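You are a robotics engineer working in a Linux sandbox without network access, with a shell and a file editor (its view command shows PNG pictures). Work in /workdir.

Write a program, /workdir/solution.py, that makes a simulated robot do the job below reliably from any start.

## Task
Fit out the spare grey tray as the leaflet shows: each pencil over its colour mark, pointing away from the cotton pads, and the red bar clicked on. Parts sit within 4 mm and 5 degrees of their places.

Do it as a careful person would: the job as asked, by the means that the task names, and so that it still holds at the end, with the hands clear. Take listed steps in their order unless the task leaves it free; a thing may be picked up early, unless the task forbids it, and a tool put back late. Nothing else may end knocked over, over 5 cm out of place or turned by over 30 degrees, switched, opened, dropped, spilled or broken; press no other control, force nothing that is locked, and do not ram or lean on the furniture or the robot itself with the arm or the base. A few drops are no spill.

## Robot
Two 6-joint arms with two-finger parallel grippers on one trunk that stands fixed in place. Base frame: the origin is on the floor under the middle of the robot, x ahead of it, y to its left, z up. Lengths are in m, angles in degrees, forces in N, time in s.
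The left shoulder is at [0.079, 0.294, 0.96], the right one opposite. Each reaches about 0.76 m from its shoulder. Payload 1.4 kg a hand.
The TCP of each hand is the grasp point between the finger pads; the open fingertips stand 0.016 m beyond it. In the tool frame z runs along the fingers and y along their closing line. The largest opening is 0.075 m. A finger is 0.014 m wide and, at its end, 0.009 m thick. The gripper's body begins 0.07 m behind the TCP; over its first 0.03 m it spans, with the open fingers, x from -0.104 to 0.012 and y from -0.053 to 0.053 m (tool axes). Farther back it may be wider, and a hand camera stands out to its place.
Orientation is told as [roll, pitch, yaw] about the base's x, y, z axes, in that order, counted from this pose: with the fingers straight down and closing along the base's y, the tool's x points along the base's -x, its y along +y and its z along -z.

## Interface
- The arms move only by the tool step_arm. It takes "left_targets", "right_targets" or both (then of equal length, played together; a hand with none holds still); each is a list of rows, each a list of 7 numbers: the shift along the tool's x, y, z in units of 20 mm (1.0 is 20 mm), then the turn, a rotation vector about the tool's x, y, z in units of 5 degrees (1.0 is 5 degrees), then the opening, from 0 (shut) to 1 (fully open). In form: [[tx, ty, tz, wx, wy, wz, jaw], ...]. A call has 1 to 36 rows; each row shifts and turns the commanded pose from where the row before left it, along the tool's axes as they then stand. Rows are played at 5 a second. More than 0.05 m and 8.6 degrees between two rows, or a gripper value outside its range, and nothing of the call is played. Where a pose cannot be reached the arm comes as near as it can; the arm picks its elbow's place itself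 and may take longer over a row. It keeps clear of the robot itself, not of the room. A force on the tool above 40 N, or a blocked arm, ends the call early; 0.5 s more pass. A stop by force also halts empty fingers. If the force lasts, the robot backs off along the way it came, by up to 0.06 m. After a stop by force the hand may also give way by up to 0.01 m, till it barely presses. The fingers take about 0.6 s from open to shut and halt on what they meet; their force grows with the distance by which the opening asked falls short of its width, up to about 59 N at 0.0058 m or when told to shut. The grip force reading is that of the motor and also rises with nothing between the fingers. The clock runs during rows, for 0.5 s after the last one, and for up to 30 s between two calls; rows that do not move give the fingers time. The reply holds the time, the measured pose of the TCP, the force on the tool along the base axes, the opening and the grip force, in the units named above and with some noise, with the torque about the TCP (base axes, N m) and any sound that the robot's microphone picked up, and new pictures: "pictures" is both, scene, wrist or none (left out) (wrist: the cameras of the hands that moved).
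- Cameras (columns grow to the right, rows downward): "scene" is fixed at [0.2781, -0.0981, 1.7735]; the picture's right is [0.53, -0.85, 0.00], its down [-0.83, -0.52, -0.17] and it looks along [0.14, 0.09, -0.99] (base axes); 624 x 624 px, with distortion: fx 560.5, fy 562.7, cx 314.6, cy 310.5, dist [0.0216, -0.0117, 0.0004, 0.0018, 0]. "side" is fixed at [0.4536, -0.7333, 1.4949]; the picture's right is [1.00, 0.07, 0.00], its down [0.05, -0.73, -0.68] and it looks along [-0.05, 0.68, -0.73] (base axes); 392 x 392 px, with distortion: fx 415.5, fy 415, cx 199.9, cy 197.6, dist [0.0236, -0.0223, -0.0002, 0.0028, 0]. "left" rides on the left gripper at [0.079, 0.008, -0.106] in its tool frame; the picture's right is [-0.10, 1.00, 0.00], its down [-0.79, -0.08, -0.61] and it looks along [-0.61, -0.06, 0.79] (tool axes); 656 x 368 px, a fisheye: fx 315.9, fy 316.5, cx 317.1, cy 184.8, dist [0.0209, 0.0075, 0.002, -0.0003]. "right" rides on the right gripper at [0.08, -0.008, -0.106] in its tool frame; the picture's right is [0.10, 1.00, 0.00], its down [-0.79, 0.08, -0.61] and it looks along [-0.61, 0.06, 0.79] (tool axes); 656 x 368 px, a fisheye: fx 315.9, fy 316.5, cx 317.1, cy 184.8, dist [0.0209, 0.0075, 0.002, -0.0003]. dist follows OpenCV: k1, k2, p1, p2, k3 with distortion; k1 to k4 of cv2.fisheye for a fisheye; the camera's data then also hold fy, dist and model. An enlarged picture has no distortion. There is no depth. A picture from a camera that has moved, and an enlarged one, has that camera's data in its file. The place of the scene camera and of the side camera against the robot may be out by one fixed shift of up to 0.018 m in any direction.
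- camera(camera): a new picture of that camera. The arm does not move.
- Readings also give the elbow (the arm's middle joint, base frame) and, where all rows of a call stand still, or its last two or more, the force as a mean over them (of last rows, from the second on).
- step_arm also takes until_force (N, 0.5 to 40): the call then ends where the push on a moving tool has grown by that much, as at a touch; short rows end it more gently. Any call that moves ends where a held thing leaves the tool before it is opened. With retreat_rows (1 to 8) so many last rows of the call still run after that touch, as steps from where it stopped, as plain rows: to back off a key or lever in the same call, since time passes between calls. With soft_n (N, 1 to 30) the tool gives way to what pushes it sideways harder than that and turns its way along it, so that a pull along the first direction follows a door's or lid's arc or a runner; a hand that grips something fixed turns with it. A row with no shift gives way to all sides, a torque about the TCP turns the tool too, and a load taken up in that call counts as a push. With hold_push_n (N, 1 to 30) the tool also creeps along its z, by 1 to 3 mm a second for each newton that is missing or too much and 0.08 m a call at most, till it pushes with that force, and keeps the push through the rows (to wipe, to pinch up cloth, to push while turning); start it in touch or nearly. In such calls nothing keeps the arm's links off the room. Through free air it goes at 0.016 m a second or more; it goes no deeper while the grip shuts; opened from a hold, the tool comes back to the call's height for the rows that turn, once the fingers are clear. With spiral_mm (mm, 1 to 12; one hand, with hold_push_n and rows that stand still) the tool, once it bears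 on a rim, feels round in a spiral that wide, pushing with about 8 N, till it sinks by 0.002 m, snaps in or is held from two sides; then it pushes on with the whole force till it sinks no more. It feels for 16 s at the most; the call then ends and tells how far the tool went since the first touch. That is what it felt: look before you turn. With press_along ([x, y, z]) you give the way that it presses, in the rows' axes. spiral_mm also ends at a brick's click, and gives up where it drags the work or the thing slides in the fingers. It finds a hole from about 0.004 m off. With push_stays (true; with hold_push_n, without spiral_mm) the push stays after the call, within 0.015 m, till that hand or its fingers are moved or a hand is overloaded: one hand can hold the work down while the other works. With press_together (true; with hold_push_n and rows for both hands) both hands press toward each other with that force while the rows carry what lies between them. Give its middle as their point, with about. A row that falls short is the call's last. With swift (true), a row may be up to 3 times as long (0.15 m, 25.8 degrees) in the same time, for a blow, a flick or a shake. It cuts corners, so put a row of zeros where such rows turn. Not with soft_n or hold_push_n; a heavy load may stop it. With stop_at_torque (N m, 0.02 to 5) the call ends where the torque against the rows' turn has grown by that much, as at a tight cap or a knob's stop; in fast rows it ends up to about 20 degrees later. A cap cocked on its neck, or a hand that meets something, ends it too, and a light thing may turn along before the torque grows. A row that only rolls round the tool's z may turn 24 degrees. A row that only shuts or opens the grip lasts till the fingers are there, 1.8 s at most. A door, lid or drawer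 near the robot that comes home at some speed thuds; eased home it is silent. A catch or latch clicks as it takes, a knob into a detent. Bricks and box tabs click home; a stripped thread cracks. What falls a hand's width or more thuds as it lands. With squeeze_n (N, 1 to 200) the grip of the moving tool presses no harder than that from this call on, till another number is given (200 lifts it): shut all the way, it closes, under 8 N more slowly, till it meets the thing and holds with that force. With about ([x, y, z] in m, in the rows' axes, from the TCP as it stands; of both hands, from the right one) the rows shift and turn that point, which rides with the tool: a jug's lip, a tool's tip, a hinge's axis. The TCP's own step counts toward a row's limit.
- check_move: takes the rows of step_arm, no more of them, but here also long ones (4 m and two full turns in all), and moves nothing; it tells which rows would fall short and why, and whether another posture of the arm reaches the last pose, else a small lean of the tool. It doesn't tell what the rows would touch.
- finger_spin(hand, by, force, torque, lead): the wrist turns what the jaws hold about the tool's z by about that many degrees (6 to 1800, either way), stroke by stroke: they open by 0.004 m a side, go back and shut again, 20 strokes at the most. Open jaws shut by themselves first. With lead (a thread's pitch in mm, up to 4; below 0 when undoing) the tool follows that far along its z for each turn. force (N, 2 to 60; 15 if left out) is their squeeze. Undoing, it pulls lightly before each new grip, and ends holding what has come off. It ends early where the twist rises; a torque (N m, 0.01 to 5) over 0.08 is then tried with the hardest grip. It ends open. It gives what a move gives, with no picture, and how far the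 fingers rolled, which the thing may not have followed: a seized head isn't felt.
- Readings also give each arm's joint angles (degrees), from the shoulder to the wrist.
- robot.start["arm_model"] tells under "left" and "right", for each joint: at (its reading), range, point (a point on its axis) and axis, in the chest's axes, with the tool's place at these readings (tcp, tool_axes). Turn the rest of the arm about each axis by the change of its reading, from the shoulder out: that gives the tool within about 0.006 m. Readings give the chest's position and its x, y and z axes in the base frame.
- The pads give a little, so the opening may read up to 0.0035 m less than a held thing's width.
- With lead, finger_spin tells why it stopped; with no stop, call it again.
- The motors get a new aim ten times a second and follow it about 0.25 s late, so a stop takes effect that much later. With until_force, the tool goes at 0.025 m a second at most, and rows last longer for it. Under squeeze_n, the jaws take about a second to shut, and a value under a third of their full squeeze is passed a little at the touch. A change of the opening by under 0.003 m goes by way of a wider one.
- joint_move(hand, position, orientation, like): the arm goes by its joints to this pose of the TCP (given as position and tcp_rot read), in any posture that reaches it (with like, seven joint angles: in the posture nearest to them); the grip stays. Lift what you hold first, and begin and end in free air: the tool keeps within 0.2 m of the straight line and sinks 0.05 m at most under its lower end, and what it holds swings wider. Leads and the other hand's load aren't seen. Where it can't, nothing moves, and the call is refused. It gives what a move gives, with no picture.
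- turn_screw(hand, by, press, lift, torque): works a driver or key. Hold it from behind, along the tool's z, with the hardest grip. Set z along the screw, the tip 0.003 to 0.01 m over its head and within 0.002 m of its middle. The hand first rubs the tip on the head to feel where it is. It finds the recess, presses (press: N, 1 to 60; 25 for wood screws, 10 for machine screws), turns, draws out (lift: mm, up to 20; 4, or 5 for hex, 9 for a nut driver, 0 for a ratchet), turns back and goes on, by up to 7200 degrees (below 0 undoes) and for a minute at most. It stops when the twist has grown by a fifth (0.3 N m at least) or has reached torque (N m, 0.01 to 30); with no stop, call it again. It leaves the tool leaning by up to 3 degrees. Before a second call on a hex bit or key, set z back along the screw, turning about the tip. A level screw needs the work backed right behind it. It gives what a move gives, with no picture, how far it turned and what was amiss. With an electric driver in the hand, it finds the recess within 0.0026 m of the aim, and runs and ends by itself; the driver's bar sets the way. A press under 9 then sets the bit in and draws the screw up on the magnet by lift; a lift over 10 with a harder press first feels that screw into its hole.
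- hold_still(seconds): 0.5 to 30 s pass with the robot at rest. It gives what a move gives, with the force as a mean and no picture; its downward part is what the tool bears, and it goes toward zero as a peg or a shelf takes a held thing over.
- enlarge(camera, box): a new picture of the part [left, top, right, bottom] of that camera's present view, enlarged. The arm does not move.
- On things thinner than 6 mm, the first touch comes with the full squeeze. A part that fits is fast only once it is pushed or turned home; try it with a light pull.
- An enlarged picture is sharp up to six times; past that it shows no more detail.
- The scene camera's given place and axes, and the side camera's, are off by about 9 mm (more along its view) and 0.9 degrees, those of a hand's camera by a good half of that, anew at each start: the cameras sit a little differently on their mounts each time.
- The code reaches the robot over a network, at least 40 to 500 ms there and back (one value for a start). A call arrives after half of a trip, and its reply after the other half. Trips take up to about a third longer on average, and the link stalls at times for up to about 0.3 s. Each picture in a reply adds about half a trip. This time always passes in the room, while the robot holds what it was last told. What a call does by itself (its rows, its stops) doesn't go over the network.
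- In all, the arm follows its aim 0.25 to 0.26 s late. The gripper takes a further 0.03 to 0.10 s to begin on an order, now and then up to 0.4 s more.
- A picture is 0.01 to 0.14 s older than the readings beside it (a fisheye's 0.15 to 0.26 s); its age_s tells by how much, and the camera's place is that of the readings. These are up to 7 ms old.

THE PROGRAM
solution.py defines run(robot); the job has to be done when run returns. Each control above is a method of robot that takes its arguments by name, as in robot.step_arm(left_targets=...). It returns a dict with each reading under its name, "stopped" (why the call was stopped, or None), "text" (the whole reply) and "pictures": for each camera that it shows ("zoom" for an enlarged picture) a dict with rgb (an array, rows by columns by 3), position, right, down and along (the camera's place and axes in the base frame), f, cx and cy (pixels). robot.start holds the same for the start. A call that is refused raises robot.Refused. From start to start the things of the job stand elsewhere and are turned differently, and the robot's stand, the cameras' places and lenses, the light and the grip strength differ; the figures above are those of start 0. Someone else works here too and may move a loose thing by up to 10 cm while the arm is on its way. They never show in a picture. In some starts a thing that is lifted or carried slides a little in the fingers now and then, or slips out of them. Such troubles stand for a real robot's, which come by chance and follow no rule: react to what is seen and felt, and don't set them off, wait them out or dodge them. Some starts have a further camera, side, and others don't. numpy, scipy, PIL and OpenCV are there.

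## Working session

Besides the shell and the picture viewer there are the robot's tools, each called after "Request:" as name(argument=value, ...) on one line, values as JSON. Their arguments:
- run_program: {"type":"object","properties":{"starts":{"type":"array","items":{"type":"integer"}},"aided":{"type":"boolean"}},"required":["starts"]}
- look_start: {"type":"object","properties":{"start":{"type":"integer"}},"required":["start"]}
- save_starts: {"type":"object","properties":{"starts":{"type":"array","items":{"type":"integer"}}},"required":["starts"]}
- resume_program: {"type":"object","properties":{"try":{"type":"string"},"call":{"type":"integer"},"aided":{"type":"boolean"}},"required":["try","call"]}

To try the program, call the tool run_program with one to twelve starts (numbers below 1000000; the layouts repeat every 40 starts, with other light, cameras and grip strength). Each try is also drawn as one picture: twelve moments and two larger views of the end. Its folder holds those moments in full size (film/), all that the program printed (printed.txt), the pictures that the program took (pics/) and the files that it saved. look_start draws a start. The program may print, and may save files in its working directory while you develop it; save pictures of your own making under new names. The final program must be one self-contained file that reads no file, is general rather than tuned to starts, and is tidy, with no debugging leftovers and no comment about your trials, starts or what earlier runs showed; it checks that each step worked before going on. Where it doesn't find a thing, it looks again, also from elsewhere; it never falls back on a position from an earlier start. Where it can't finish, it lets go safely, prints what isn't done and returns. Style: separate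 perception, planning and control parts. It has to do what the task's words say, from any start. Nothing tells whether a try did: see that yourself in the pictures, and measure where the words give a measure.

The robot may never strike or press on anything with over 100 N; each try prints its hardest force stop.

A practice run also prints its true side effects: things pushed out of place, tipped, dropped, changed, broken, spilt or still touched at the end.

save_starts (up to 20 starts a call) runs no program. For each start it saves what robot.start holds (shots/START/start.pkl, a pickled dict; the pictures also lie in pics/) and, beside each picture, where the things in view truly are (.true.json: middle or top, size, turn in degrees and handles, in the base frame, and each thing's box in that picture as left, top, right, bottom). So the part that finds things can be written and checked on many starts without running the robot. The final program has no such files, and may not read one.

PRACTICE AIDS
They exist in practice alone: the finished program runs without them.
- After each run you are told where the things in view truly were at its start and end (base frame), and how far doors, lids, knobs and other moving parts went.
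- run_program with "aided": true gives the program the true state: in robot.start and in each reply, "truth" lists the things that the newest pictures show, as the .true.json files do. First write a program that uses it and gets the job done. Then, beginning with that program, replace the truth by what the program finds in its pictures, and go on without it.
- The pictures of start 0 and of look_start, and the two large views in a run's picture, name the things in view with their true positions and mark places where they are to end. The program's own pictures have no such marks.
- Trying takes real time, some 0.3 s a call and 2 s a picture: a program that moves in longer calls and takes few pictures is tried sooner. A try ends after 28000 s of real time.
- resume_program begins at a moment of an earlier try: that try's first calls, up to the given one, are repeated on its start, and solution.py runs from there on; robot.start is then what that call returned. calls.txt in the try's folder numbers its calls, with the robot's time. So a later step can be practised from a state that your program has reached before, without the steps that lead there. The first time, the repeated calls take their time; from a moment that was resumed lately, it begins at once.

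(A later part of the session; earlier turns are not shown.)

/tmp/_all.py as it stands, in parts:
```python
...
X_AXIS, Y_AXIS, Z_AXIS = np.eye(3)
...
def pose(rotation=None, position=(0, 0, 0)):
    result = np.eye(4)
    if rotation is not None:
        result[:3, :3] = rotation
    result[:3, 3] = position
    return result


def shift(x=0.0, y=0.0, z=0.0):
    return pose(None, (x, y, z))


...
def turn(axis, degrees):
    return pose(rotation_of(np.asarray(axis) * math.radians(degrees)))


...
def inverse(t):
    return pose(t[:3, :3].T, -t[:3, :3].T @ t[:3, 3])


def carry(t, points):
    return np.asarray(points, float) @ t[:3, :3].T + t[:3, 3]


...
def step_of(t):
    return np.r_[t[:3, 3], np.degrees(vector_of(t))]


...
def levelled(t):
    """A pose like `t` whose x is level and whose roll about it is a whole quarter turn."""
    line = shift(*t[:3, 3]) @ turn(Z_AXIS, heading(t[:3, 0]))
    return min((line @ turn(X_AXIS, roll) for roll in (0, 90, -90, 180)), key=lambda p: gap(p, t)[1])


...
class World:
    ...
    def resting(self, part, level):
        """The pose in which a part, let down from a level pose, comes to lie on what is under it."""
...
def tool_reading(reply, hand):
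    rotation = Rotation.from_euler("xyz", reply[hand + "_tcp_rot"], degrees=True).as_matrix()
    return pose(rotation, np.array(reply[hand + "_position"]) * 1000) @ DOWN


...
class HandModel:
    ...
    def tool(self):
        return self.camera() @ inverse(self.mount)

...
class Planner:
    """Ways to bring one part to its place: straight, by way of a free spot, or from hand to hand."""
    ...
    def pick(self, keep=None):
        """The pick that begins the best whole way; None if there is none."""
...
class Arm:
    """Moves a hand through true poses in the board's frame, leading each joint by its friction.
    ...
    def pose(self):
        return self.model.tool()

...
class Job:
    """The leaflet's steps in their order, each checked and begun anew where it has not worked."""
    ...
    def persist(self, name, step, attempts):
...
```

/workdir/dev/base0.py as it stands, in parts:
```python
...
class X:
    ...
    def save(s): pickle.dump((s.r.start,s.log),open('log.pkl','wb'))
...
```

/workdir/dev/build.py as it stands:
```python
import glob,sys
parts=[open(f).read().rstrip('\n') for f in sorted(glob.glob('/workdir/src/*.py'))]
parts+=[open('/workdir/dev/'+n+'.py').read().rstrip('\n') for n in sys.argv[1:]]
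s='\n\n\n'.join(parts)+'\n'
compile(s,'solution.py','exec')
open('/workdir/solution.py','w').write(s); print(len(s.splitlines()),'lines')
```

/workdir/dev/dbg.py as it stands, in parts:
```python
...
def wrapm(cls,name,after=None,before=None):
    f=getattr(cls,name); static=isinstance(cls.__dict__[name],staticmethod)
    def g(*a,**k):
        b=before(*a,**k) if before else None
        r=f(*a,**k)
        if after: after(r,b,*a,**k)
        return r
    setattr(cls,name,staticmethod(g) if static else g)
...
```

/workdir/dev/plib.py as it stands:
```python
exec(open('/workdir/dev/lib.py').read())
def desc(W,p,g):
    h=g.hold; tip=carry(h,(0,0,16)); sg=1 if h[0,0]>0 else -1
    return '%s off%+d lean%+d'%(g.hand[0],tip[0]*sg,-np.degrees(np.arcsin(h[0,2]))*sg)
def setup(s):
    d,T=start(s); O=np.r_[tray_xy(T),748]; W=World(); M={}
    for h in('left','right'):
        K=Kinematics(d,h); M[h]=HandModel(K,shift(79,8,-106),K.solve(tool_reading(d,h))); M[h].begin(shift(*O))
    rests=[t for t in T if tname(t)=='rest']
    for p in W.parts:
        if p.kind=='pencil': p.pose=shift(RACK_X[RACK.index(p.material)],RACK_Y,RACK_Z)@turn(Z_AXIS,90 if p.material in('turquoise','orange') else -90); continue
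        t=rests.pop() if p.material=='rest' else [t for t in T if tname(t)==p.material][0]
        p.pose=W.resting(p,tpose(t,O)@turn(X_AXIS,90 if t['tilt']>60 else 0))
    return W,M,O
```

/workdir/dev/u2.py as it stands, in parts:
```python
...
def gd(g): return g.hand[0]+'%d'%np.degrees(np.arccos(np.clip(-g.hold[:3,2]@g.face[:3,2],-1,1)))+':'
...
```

View /tmp/v.png

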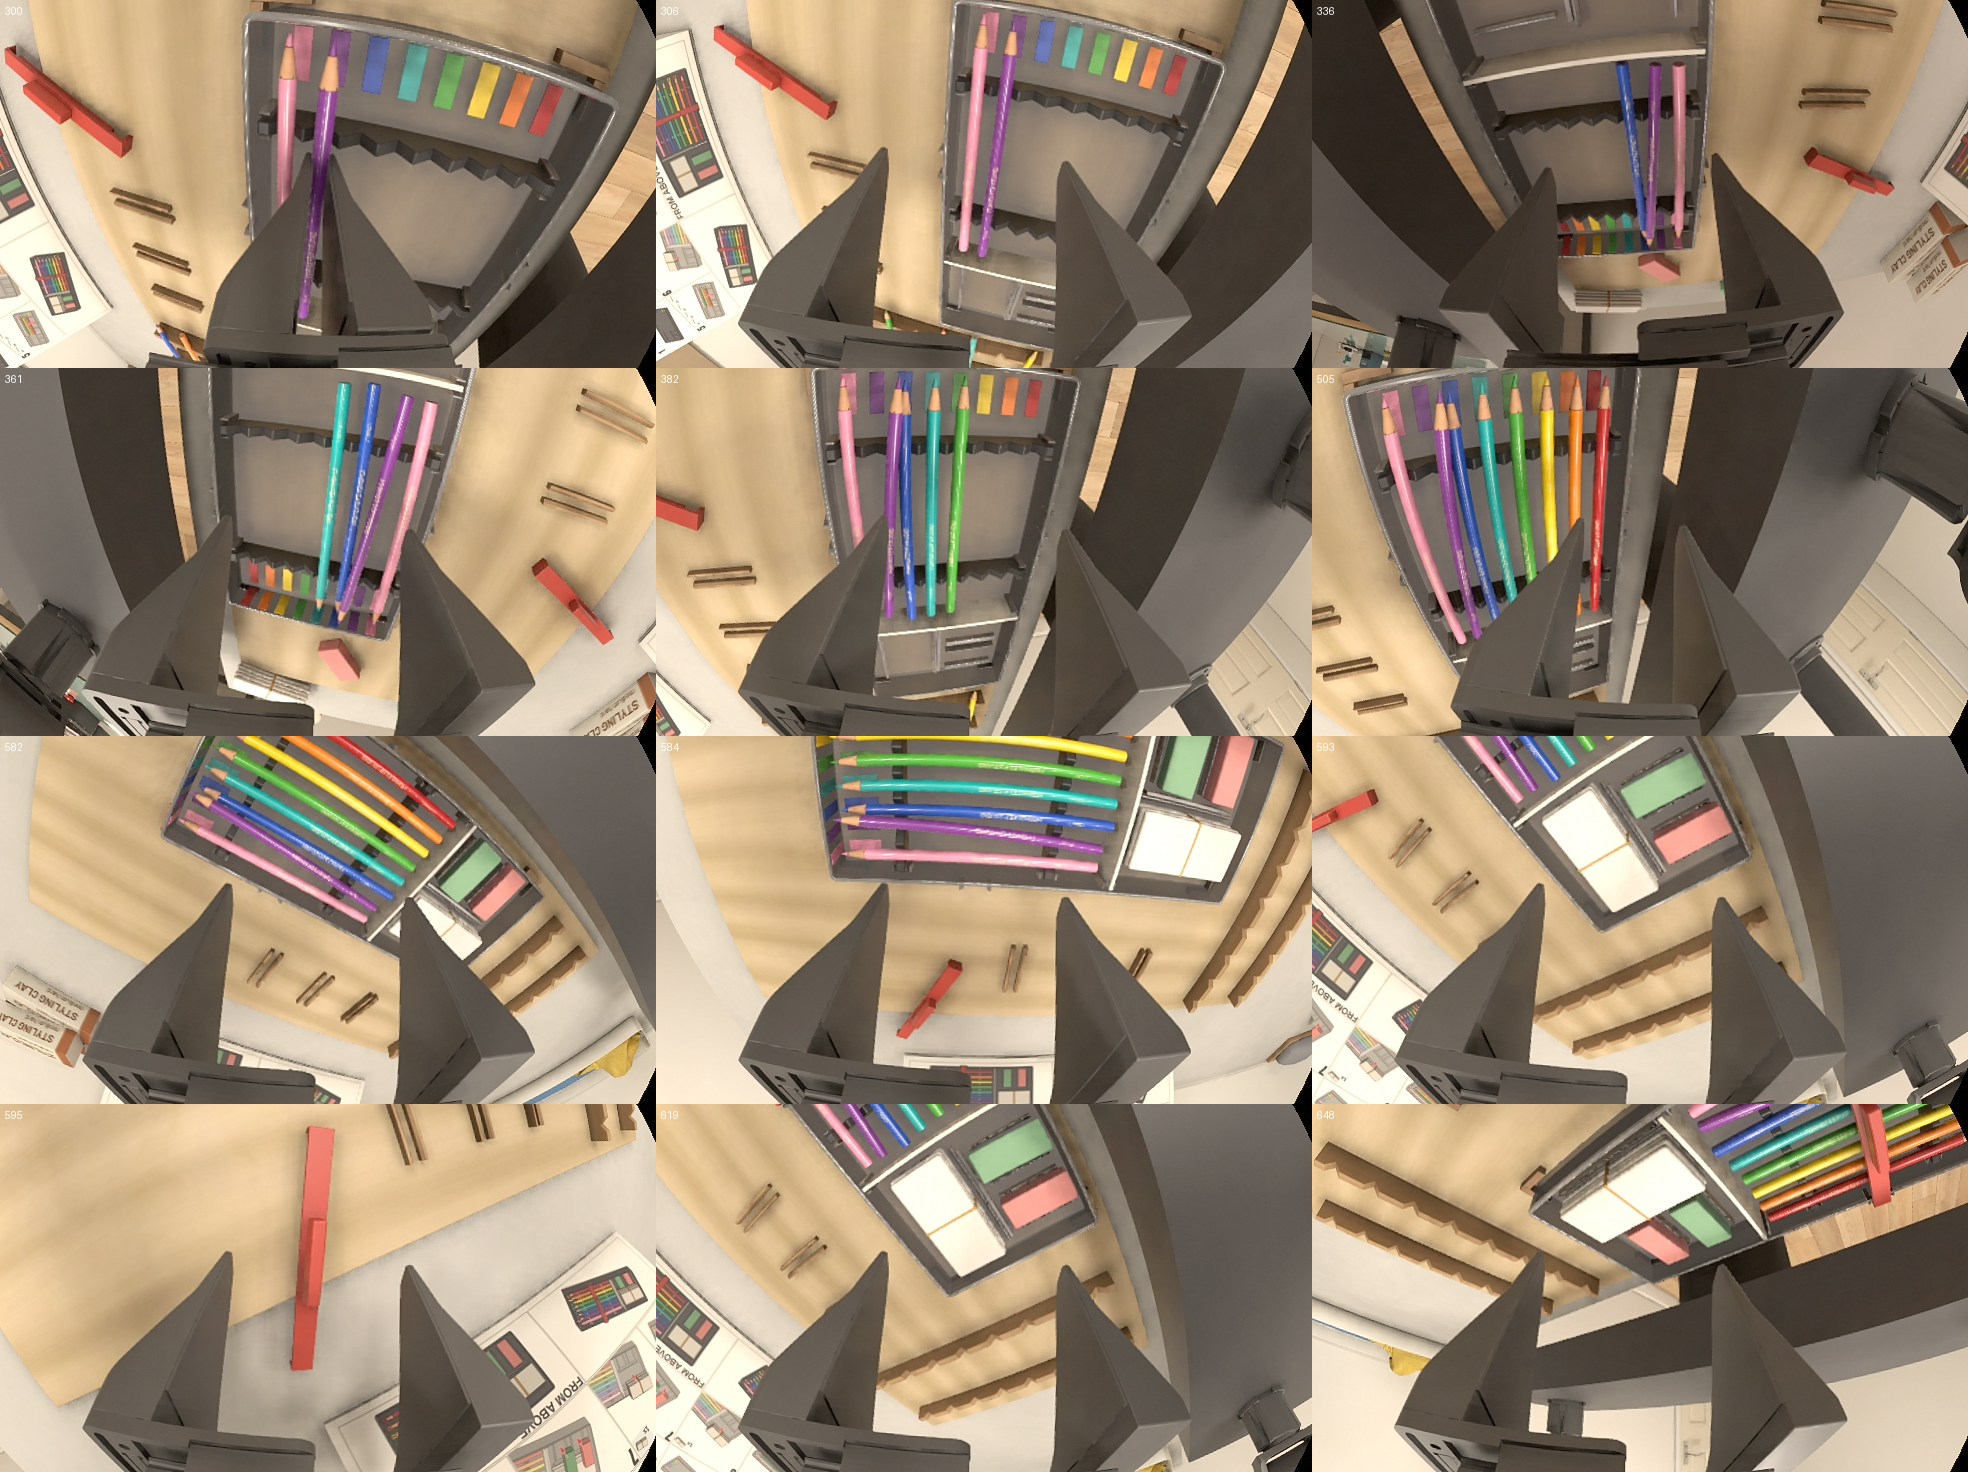

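```bash
cd /workdir && python - <<'E'
from PIL import Image,ImageDraw
import glob
def sheet(ns,out,crop=None):
    W=Image.new('RGB',(984*2,552*((len(ns)+1)//2)))
    for i,n in enumerate(ns):
        f=glob.glob('runs/045_start36/pics/%03d_*.png'%n)[0]
        im=Image.open(f).convert('RGB').point(lambda v:255*(v/255)**.75).resize((984,552),3); ImageDraw.Draw(im).text((5,5),str(n))
        W.paste(im,((i%2)*984,(i//2)*552))
    W.save(out)
sheet([312,320,327,336],'/tmp/v.png')
E
sed -n '268,302p' runs/045_start36/calls.txt | tr '\n' ';'; ls runs/045_start36/pics | sed -n '1,400p' | tr '\n' ' ' | cut -c1-300
```

```text
268 761.0 s step_arm;269 764.8 s step_arm;270 765.8 s step_arm;271 773.9 s step_arm;272 775.5 s step_arm;273 777.2 s step_arm;274 779.8 s step_arm;275 781.1 s step_arm;276 782.7 s step_arm;277 786.7 s step_arm;278 787.6 s step_arm;279 792.5 s step_arm;280 793.5 s step_arm;281 795.0 s step_arm;282 796.1 s step_arm;283 797.0 s step_arm;284 798.0 s step_arm;285 798.9 s step_arm;286 804.4 s step_arm;287 805.5 s step_arm;288 806.7 s step_arm;289 808.0 s step_arm;290 809.6 s step_arm;291 811.1 s step_arm;292 812.6 s step_arm;293 813.6 s step_arm;294 826.6 s step_arm;295 831.5 s step_arm;296 836.0 s step_arm;297 839.9 s step_arm;298 840.8 s step_arm;299 848.2 s step_arm;300 850.0 s step_arm;301 851.7 s step_arm;302 852.6 s step_arm;000_left.json 000_left.png 000_right.json 000_right.png 000_scene.json 000_scene.png 000_side.json 000_side.png 007_scene.json 007_scene.png 008_zoom.json 008_zoom.png 009_zoom.json 009_zoom.png 010_zoom.json 010_zoom.png 011_zoom.json 011_zoom.png 012_zoom.json 012_zoom.png 013_zoom.json 013_zoom.p
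```

View /tmp/v.png

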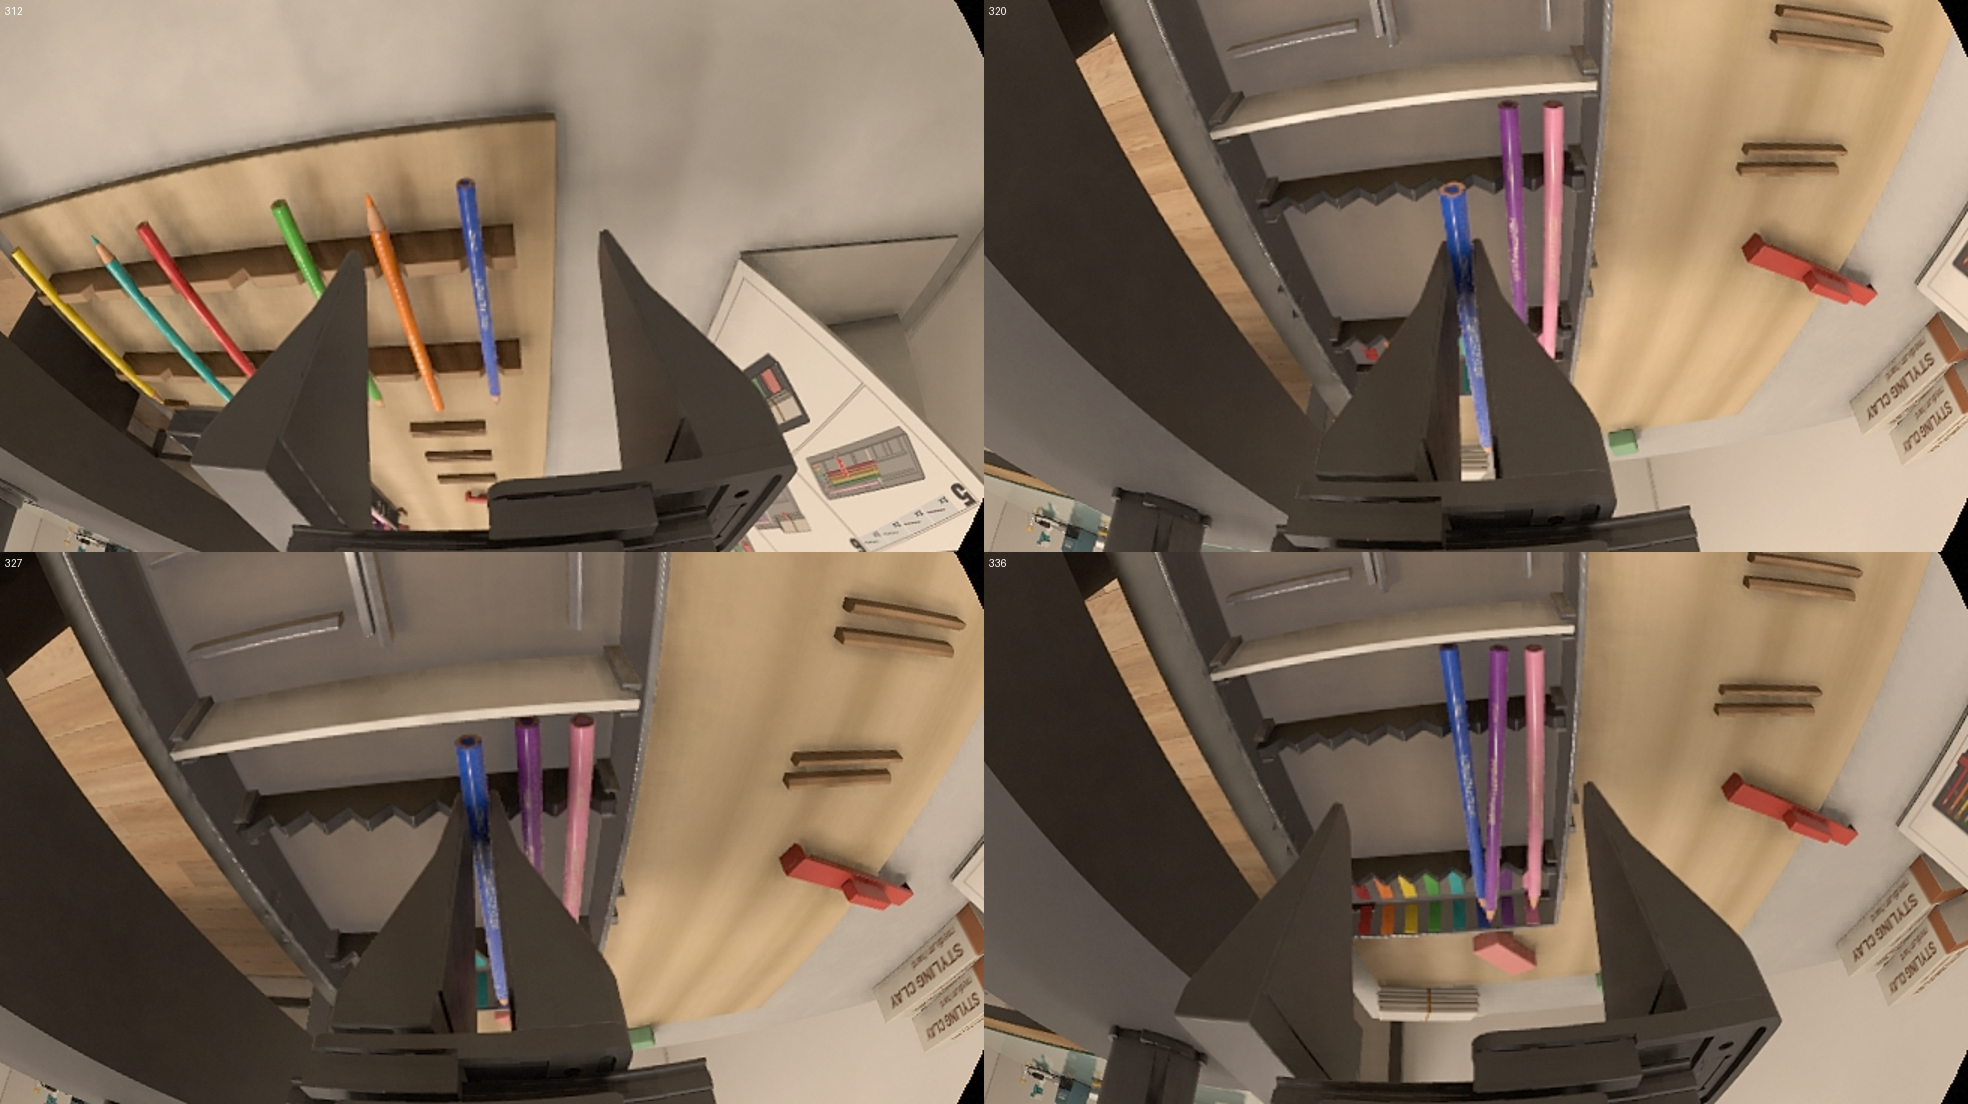

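```bash
cd /workdir && export OMP_NUM_THREADS=1 OPENBLAS_NUM_THREADS=1; cat > dev/err5.py <<'E'
def close(J):
    P=J.world.parts
    p=max(P[1:3],key=lambda p:abs(p.pose[2,1])+p.pose[0,3]/1000)
    J.persist(p.name,functools.partial(J.fitter.fit,p),TRIES)
Job.close=close
TRIES=2
wrapm(Arm,'_push',lambda r,b,A,f,c:pr('      lead',len(c),f1(err(A.command,tool_reading(A.reply,A.hand))),'at',f1(carry(A.pose,(0,0,16)))))
_an=Arm.anchor
def anchor(A):
    pr('      anchor at',f1(carry(A.pose,(0,0,16))) if hasattr(A.model,'base') else '',f1(A.reply[A.hand+'_position']*np.array(1000)),f1(A.reply[A.hand+'_wrist_force'])); _an(A)
Arm.anchor=anchor
E
cat > dev/u8.py <<'E'
exec(open('/workdir/dev/u2.py').read().split("if __name__")[0])
W,M,O=setup(32); W.parts[0].pose=W.parts[0].goal; W.parts[1].pose=W.parts[1].goal; p=W.parts[2]; lev=levelled(p.pose); print(step_of(lev))
for a in sys.argv[1:]:
    x,y,h=map(float,a.split(','))
    p.pose=W.resting(p,shift(x,y)@turn(Z_AXIS,h)@turn(X_AXIS,90)); T0=time.time(); P=Planner(W,M,p); k=P.pick()
    if k:
        sw=step_of(inverse(k.grasp.face)@inverse(p.pose)@k.tool@inverse(k.grasp.hold)@k.grasp.face)
        print(a,gd(k.grasp),'%.1f'%k.cost,sw[3:],carry(k.grasp.hold,(0,0,16)),'%.0fs'%(time.time()-T0),flush=True)
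    else: print(a,None,'%.0fs'%(time.time()-T0),flush=True)
E
python dev/build.py dbg err5; (nohup python dev/u8.py 278,-200,79 290,-200,79 278,-260,79 278,-300,79 268,-320,79 278,-320,79 > /tmp/a.txt 2>&1 &) ; (sleep 3; nohup python dev/u8.py 278,-200,90 290,-200,90 278,-260,90 270,-300,90 268,-320,90 278,-320,90 300,-100,79 > /tmp/b.txt 2>&1 &)
```

```text
2847 lines
```

Request:
run_program(starts=[30])

```text
start 30: the program ran to its end; ended at 275 s after 87 calls; force stops 0; side effects: none; picture: runs/047_start30/film.png
truly, at the start (base frame, m): tray divider middle [0.581, -0.025, 0.761], turned -90.0 degrees; pencil rest middle [0.68, -0.124, 0.755], turned -78.0 degrees; pencil rest middle [0.679, 0.156, 0.743], turned 1.0 degrees; carmine studio pencil middle [0.472, 0.13, 0.767], turned -90.0 degrees; tangerine studio pencil middle [0.586, 0.13, 0.767], turned 90.0 degrees; lemon studio pencil middle [0.358, 0.13, 0.767], turned -90.0 degrees; leaf studio pencil middle [0.548, 0.13, 0.767], turned -90.0 degrees; turquoise studio pencil middle [0.434, 0.13, 0.767], turned 90.0 degrees; cobalt studio pencil middle [0.624, 0.13, 0.767], turned -90.0 degrees; plum studio pencil middle [0.396, 0.13, 0.767], turned -90.0 degrees; blush studio pencil middle [0.51, 0.13, 0.767], turned -90.0 degrees; banded cotton pad bundle middle [0.409, -0.453, 0.76], turned 60.0 degrees; pink block eraser middle [0.545, -0.488, 0.747], turned -28.0 degrees; green block eraser middle [0.442, -0.354, 0.755], turned -17.0 degrees; clip bar middle [0.605, -0.242, 0.758], turned 85.0 degrees; spare grey tray middle [0.406, -0.145, 0.763], turned -90.0 degrees
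truly, at the end (base frame, m): tray divider middle [0.581, -0.025, 0.761], turned -90.0 degrees; pencil rest middle [0.68, -0.124, 0.755], turned -78.0 degrees; pencil rest middle [0.717, 0.242, 0.743], turned 0.0 degrees; carmine studio pencil middle [0.472, 0.13, 0.767], turned -90.0 degrees; tangerine studio pencil middle [0.586, 0.13, 0.767], turned 90.0 degrees; lemon studio pencil middle [0.358, 0.13, 0.767], turned -90.0 degrees; leaf studio pencil middle [0.548, 0.13, 0.767], turned -90.0 degrees; turquoise studio pencil middle [0.434, 0.13, 0.767], turned 90.0 degrees; cobalt studio pencil middle [0.624, 0.13, 0.767], turned -90.0 degrees; plum studio pencil middle [0.396, 0.13, 0.767], turned -90.0 degrees; blush studio pencil middle [0.51, 0.13, 0.767], turned -90.0 degrees; banded cotton pad bundle middle [0.409, -0.453, 0.76], turned 60.0 degrees; pink block eraser middle [0.545, -0.488, 0.747], turned -28.0 degrees; green block eraser middle [0.442, -0.354, 0.755], turned -17.0 degrees; clip bar middle [0.605, -0.242, 0.758], turned 85.0 degrees
```

```bash
cd /workdir; cat /tmp/a.txt /tmp/b.txt; sed -n '20,200p' runs/046_start30/out.txt | cut -c1-170
```

```text
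[278.   -20.    -5.    74.14  61.11  61.11]
278,-200,79 None 15s
290,-200,79 None 14s
278,-260,79 None 18s
278,-300,79 None 22s
268,-320,79 r46: 33.8 [ -0.  -0. -45.] [-26.7    1.26  -0.  ] 35s
278,-320,79 r46: 62.7 [ -0.  -0. -45.] [-11.2    1.26  -0.  ] 20s
[278.   -20.    -5.    74.14  61.11  61.11]
278,-200,90 None 16s
290,-200,90 None 17s
278,-260,90 None 19s
270,-300,90 None 20s
268,-320,90 None 29s
278,-320,90 None 17s
300,-100,79 None 12ssed: can't read runs/046_start30/out.txt: No such file or directory
```

```bash
cd /workdir && sed -n '20,200p' runs/047_start30/out.txt | cut -c1-170; sed -n 1,120p src/40_kinematics.py
```

```text
[35 95]  look r 0.88 607  (0.6 -0.4 -0.1) open 75.1
[35 95] mount (10.5 1.4 0.0 -0.3 -0.0 -0.1) off (-0.2 0.1 0.1 -1.2 -0.2 2.1)
[35 95] ===== first pencil rest r150 (433.1 -152.1 750.6) (412.5 -140.6 749.5)
[35 95]   plan 8.4 l tip(-2.3 6.9 4.0) z(-3.2 -7.7 5.6) w0.0 DRAG (-50.0 160.0 0.0)22 swing (0.0 0.0 0.0)
[40 130]  look l 0.87 216  (-6.9 1.3 -1.2) open 75.1
[40 130]   track first pencil rest sh 1.00 n 63 g 0.75 d (0.3 -0.0 1.3 0.1 -0.0 0.0)   
[40 130]   plan 9.2 l tip(-2.3 6.9 4.0) z(-3.2 -7.7 5.6) w0.0 DRAG (-20.0 160.0 0.0)19 swing (0.0 -0.0 0.0)
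[41 141]    jaw 0.0 -> 0.8 0.0 (0.0 -0.1 -0.2)
[43 145]    creep (2.1 -1.1 4.6 -0.1 -0.7 -0.0) F (-4.3 0.8 2.3)
[44 147]     push (693.1 158.0 740.6) (35.6 -1.8 -118.8) (-2.5 1.6 3.9)
[44 147]       lead 10 (-14.7 1.5 -11.4 0.5 3.5 -0.2) at (286.4 296.1 3.9)
[45 149]     push (709.6 167.6 740.0) (35.9 -2.3 -120.0) (-4.1 0.4 4.4)
[45 149]       lead 5 (-18.5 13.7 -11.0 1.6 5.5 1.0) at (302.6 303.4 4.2)
[46 151]     push (714.6 197.8 740.3) (35.3 -2.3 -119.1) (-0.8 -0.4 4.7)
[46 151]       lead 6 (-27.2 17.6 -11.2 2.2 7.1 1.5) at (308.0 334.9 4.3)
[47 152]     push (715.4 216.0 739.7) (36.2 -1.9 -119.4) (0.4 -2.0 4.7)
[47 152]       lead 5 (-37.1 22.3 -10.5 2.6 9.7 2.3) at (308.6 353.9 2.6)
[48 154] STOPPED stopped in row 5 (left hand): the arm was blocked (hand on something outside); the commanded pose is now the measured one
[48 154] EXTRA [('stopped in row 5 (left hand)', 'the arm was blocked (hand on something outside); the commanded pose is now the measured one')]
[48 154]     push (718.5 236.8 743.5) (36.7 -2.0 -119.6) (3.8 -0.8 -0.5)
[48 154]       anchor at (312.2 375.5 7.1) (718.5 236.8 743.5) (3.8 -0.8 -0.5)
[49 155] PRINT first pencil rest: stopped in row 5 (left hand): the arm was blocked (hand on something outside); the commanded pose is now the measured one
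[49 155]   free_hands
[50 156]    jaw 5.7 -> 5.4 0.0 (0.0 0.0 0.0)
[51 158]    creep (1.1 -1.0 -2.2 -0.0 -0.1 -0.1) F (1.3 -0.5 -1.6)
[53 161] ===== first pencil rest r234 (435.5 -147.2 752.5) (412.5 -140.6 749.5)
[53 161]   SEARCH first pencil rest
[62 171] survey scene (409.3 -152.2 742.2 0.5 -0.0 0.7)
[62 171]   located first pencil rest (296.3 376.0 -4.9 69.4 68.9 68.3) False
[65 185]  look l 0.81 310  (-3.0 -3.4 -3.0) open 75.0
[67 189]  look l 0.61 92  MULTI (-2.1 -0.4 -0.2) open 75.0
[67 189]   track first pencil rest sh 1.00 n 52 g 0.77 d (0.5 -0.6 -0.5 0.4 -0.7 -0.1)   
[67 189]   STUDY first pencil rest True (297.1 376.6 -6.5 70.5 69.6 68.2) 
[67 189]   plan 4.6 l tip(0.0 6.9 4.6) z(-0.0 -7.7 6.4) w0.0 DRAG (-210.0 90.0 0.0)29 swing (0.0 -0.0 -0.0)
[69 210]  look l 0.71 190  MULTI (-1.1 -1.0 -2.9) open 75.0
[69 210]   track first pencil rest sh 1.00 n 35 g 0.78 d (-0.2 -0.3 0.6 -0.0 -0.5 -0.6)   
[69 210]   plan 4.9 l tip(0.0 6.9 4.6) z(-0.0 -7.7 6.4) w0.0 DRAG (-220.0 90.0 0.0)30 swing (0.0 0.0 -0.0)
[70 222]    jaw 0.0 -> 0.3 0.0 (0.9 0.1 -0.2)
[72 225]    creep (0.5 -0.2 1.4 -0.1 -0.1 -0.0) F (-2.8 0.2 1.8)
[73 227]     push (717.9 233.0 740.8) (-35.0 0.4 90.2) (-2.2 -0.4 3.8)
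[73 227]       lead 10 (-12.9 0.1 -10.1 0.1 3.5 0.1) at (312.2 376.0 1.2)
[74 228]     push (715.8 243.1 739.6) (-34.3 1.3 89.7) (-0.8 -0.3 3.7)
[74 228]       lead 4 (-19.6 10.2 -8.7 1.2 5.3 0.4) at (310.8 386.3 0.1)
[75 230]     push (712.1 248.9 735.9) (-33.0 1.0 89.6) (-4.0 -1.2 3.1)
[75 230]       lead 3 (-23.4 14.0 -4.9 2.0 6.1 0.6) at (307.4 392.3 -4.3)
[75 230]       anchor at (307.4 392.3 -4.3) (712.1 248.9 735.9) (-4.0 -1.2 3.1)
[76 230]    press 5 (6.7 16.1 -5.7 -0.8 -1.4 -0.4) None ''
[77 232]    creep (-0.7 -0.3 -3.1 -0.1 0.2 -0.1) F (-0.8 0.0 0.0)
[79 235]   plan 7.0 l tip(0.0 7.3 4.2) z(-0.0 -6.9 7.2) w0.0 DRAG (-220.0 70.0 0.0)27 swing (-0.0 -0.0 0.0)
[81 249]  look l 0.88 189  MULTI (-28.2 2.5 -33.3) open 74.2
[81 249]   track first pencil rest sh 1.00 n 62 g 0.82 d (0.1 1.1 7.1 -0.3 0.1 0.1)   
[81 249]   plan 8.8 l tip(0.0 7.3 4.2) z(-0.0 -6.9 7.2) w0.0 DRAG (-240.0 70.0 0.0)28 swing (0.0 -0.0 0.0)
[83 259]  look l 0.89 118 UNFIXED MULTI (0.3 -0.0 0.3) open 74.2
[85 266]  look l 0.81 551  (19.0 -9.5 12.2) open 74.2
[85 266] PRINT first pencil rest: the board does not show where it should
[85 266] PRINT Given up at: first pencil rest
[85 266]   free_hands
[87 275] PRINT Not done: divider, first pencil rest, second pencil rest, pink pencil, purple pencil, blue pencil, turquoise pencil, green pencil, yellow pencil, orange pe
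[87 275] END r410
# ======================================================================
# Planning: arm kinematics, and the error between readings and the true hand
# ======================================================================

JOINTS = [0, 1, 3, 4, 5, 6]
DOWN = pose(np.diag([-1.0, 1, -1]))


def tool_reading(reply, hand):
    rotation = Rotation.from_euler("xyz", reply[hand + "_tcp_rot"], degrees=True).as_matrix()
    return pose(rotation, np.array(reply[hand + "_position"]) * 1000) @ DOWN


class Kinematics:
    """An arm in the base frame: a turning shoulder, three pitch joints, a swing and a roll."""

    ZERO = np.array([0.0, 0, 90, 0, 90, 0])

    def __init__(self, start, hand):
        model = start["arm_model"][hand]
        chest = shift(*np.array(start["chest position"]) * 1000)
        self.low, self.high = np.array(model["range"])[JOINTS].T
        self.points = carry(chest, np.array(model["point"])[JOINTS] * 1000)
        self.axes = unit(np.array(model["axis"])[JOINTS])
        self.tool = chest @ pose(np.array(model["tool_axes"]).T, np.array(model["tcp"]) * 1000)
        self.points, axes, tool = self.chain(2 * self.ZERO - np.array(model["at"])[JOINTS])
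        self.points[:, 1] = self.points[0, 1]
        self.axes, self.tool = np.round(axes), pose(np.round(tool[:3, :3]), tool[:3, 3])
        self.tool[1, 3] = self.points[0, 1]
        self.wrist = np.array([self.points[4, 0], self.points[0, 1], self.points[5, 2]])
        self.points[3, 2] = self.wrist[2]

    def chain(self, joints):
        """The joints' points and axes and the tool's pose."""
        t, points, axes = np.eye(4), [], []
        for point, axis, angle in zip(self.points, self.axes, np.radians(joints - self.ZERO)):
            points.append(carry(t, point))
            axes.append(t[:3, :3] @ axis)
            rotation = rotation_of(axis * angle)
            t = t @ pose(rotation, point - rotation @ point)
        return np.array(points), np.array(axes), t @ self.tool

    def forward(self, joints):
        return self.chain(joints)[2]

    def solve(self, target):
        """The joint angles for a pose, elbow up; the elbow is straight if the pose is too far."""
        wrist = carry(target @ inverse(self.tool), self.wrist) - self.points[0]
        azimuth = heading(wrist)
        rotation = turn(Z_AXIS, -azimuth)[:3, :3] @ target[:3, :3] @ self.tool[:3, :3].T
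        swing = math.asin(np.clip(rotation[1, 0], -1, 1))
        pitch = math.atan2(-rotation[2, 0], rotation[0, 0])
        roll = math.atan2(-rotation[1, 2], rotation[1, 1])
        shoulder, upper, fore = np.diff(self.points[:4], axis=0)
        link = self.wrist[0] - self.points[3, 0]
        out = math.hypot(*wrist[:2]) - shoulder[0] - link * math.cos(pitch)
        up = wrist[2] - shoulder[2] + link * math.sin(pitch)
        a, b = np.linalg.norm(upper), np.linalg.norm(fore)
        cosine = np.clip((out * out + up * up - a * a - b * b) / (2 * a * b), -1, 1)
        bend = math.acos(cosine)
        lean = math.atan2(out, up) - math.atan2(b * math.sin(bend), a + b * cosine)
        second = lean - math.atan2(upper[0], upper[2])
        third = lean + bend - math.atan2(fore[0], fore[2]) - second
        angles = np.degrees([0, second, third, pitch - second - third,
                             swing * self.axes[4, 2], roll * self.axes[5, 0]])
        angles[0] = azimuth * self.axes[0, 2]
        return self.ZERO + wrap(angles)

    @staticmethod
    def _wrist_limit(joints):
        """The wrist bends the less far, the straighter the elbow is."""
        return 67.5 + 0.22 * joints[2]

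    def slack(self, joints):
        """Degrees to the nearest joint limit or to the stretched elbow; negative if beyond."""
        return min((joints - self.low).min(), (self.high - joints).min(), (joints[2] - 26) / 2,
                   (self._wrist_limit(joints) - joints[3]) * 1.5)

    def within_limits(self, joints):
        joints = np.clip(joints, self.low + 0.5, self.high - 0.5)
        joints[2] = max(joints[2], 24)
        joints[3] = min(joints[3], self._wrist_limit(joints) + 1)
        return joints

    def jacobian(self, joints):
        """Small tool motions (tool frame) per degree of each joint."""
        points, axes, tool = self.chain(joints)
        return np.vstack([tool[:3, :3].T @ np.cross(axes, tool[:3, 3] - points).T * math.radians(1),
                          tool[:3, :3].T @ axes.T])

    def loads(self, joints):
        """The torques (N m) of the arm's own weight on its joints."""
        points, axes, tool = self.chain(joints)
        centres = np.array([(points[1] + points[2]) / 2, (points[2] + points[3]) / 2, points[4],
                            carry(tool, (-40, 0, -110))])
        weights = 0.0098 * np.array([1.3, 1.0, 0.5, 0.9]) * (np.arange(6)[:, None] < [2, 3, 4, 6])
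        levers = weights @ centres - weights.sum(1)[:, None] * points
        return levers[:, 0] * axes[:, 1] - levers[:, 1] * axes[:, 0]


class HandModel:
    """Where a hand truly is in the board's frame: a Kalman filter over the arm's errors.

    The rows of the state are the error of the arm's stand and of the camera's seat, and for each
    joint its offset, its give under load, its backlash, and a rest that fades as the arm moves.
    `lens` is the camera's given pose on the tool, `mount` its pose as found from the fingers.
    """

    SPREAD = np.array([[25, 25, 15, 1.2, 1.2, 1.5], [5, 5, 5, 0.8, 0.8, 0.8], [1.5] * 6,
                       [0.1, 0.2, 0.3, 0.6, 1.0, 1.0], [0.4] * 6, [0.15] * 6])
    BACKLASH = np.array([0.17, 0.10, 0.07, 0.07, 0.08, 0.06])
    SLIP = np.diag(np.r_[25, 25, 3, 0.2, 0.2, 3, np.zeros(30)]) ** 2
    NOISE = np.diag([0.15, 0.15, 0.15, 0.04, 0.04, 0.04]) ** 2

    def __init__(self, kinematics, lens, joints):
        self.kinematics, self.lens, self.mount = kinematics, lens, lens
        self.joints, self.play = joints, np.zeros(6)
        self.foot = shift(*kinematics.points[0])
        self.begin(np.eye(4))
```

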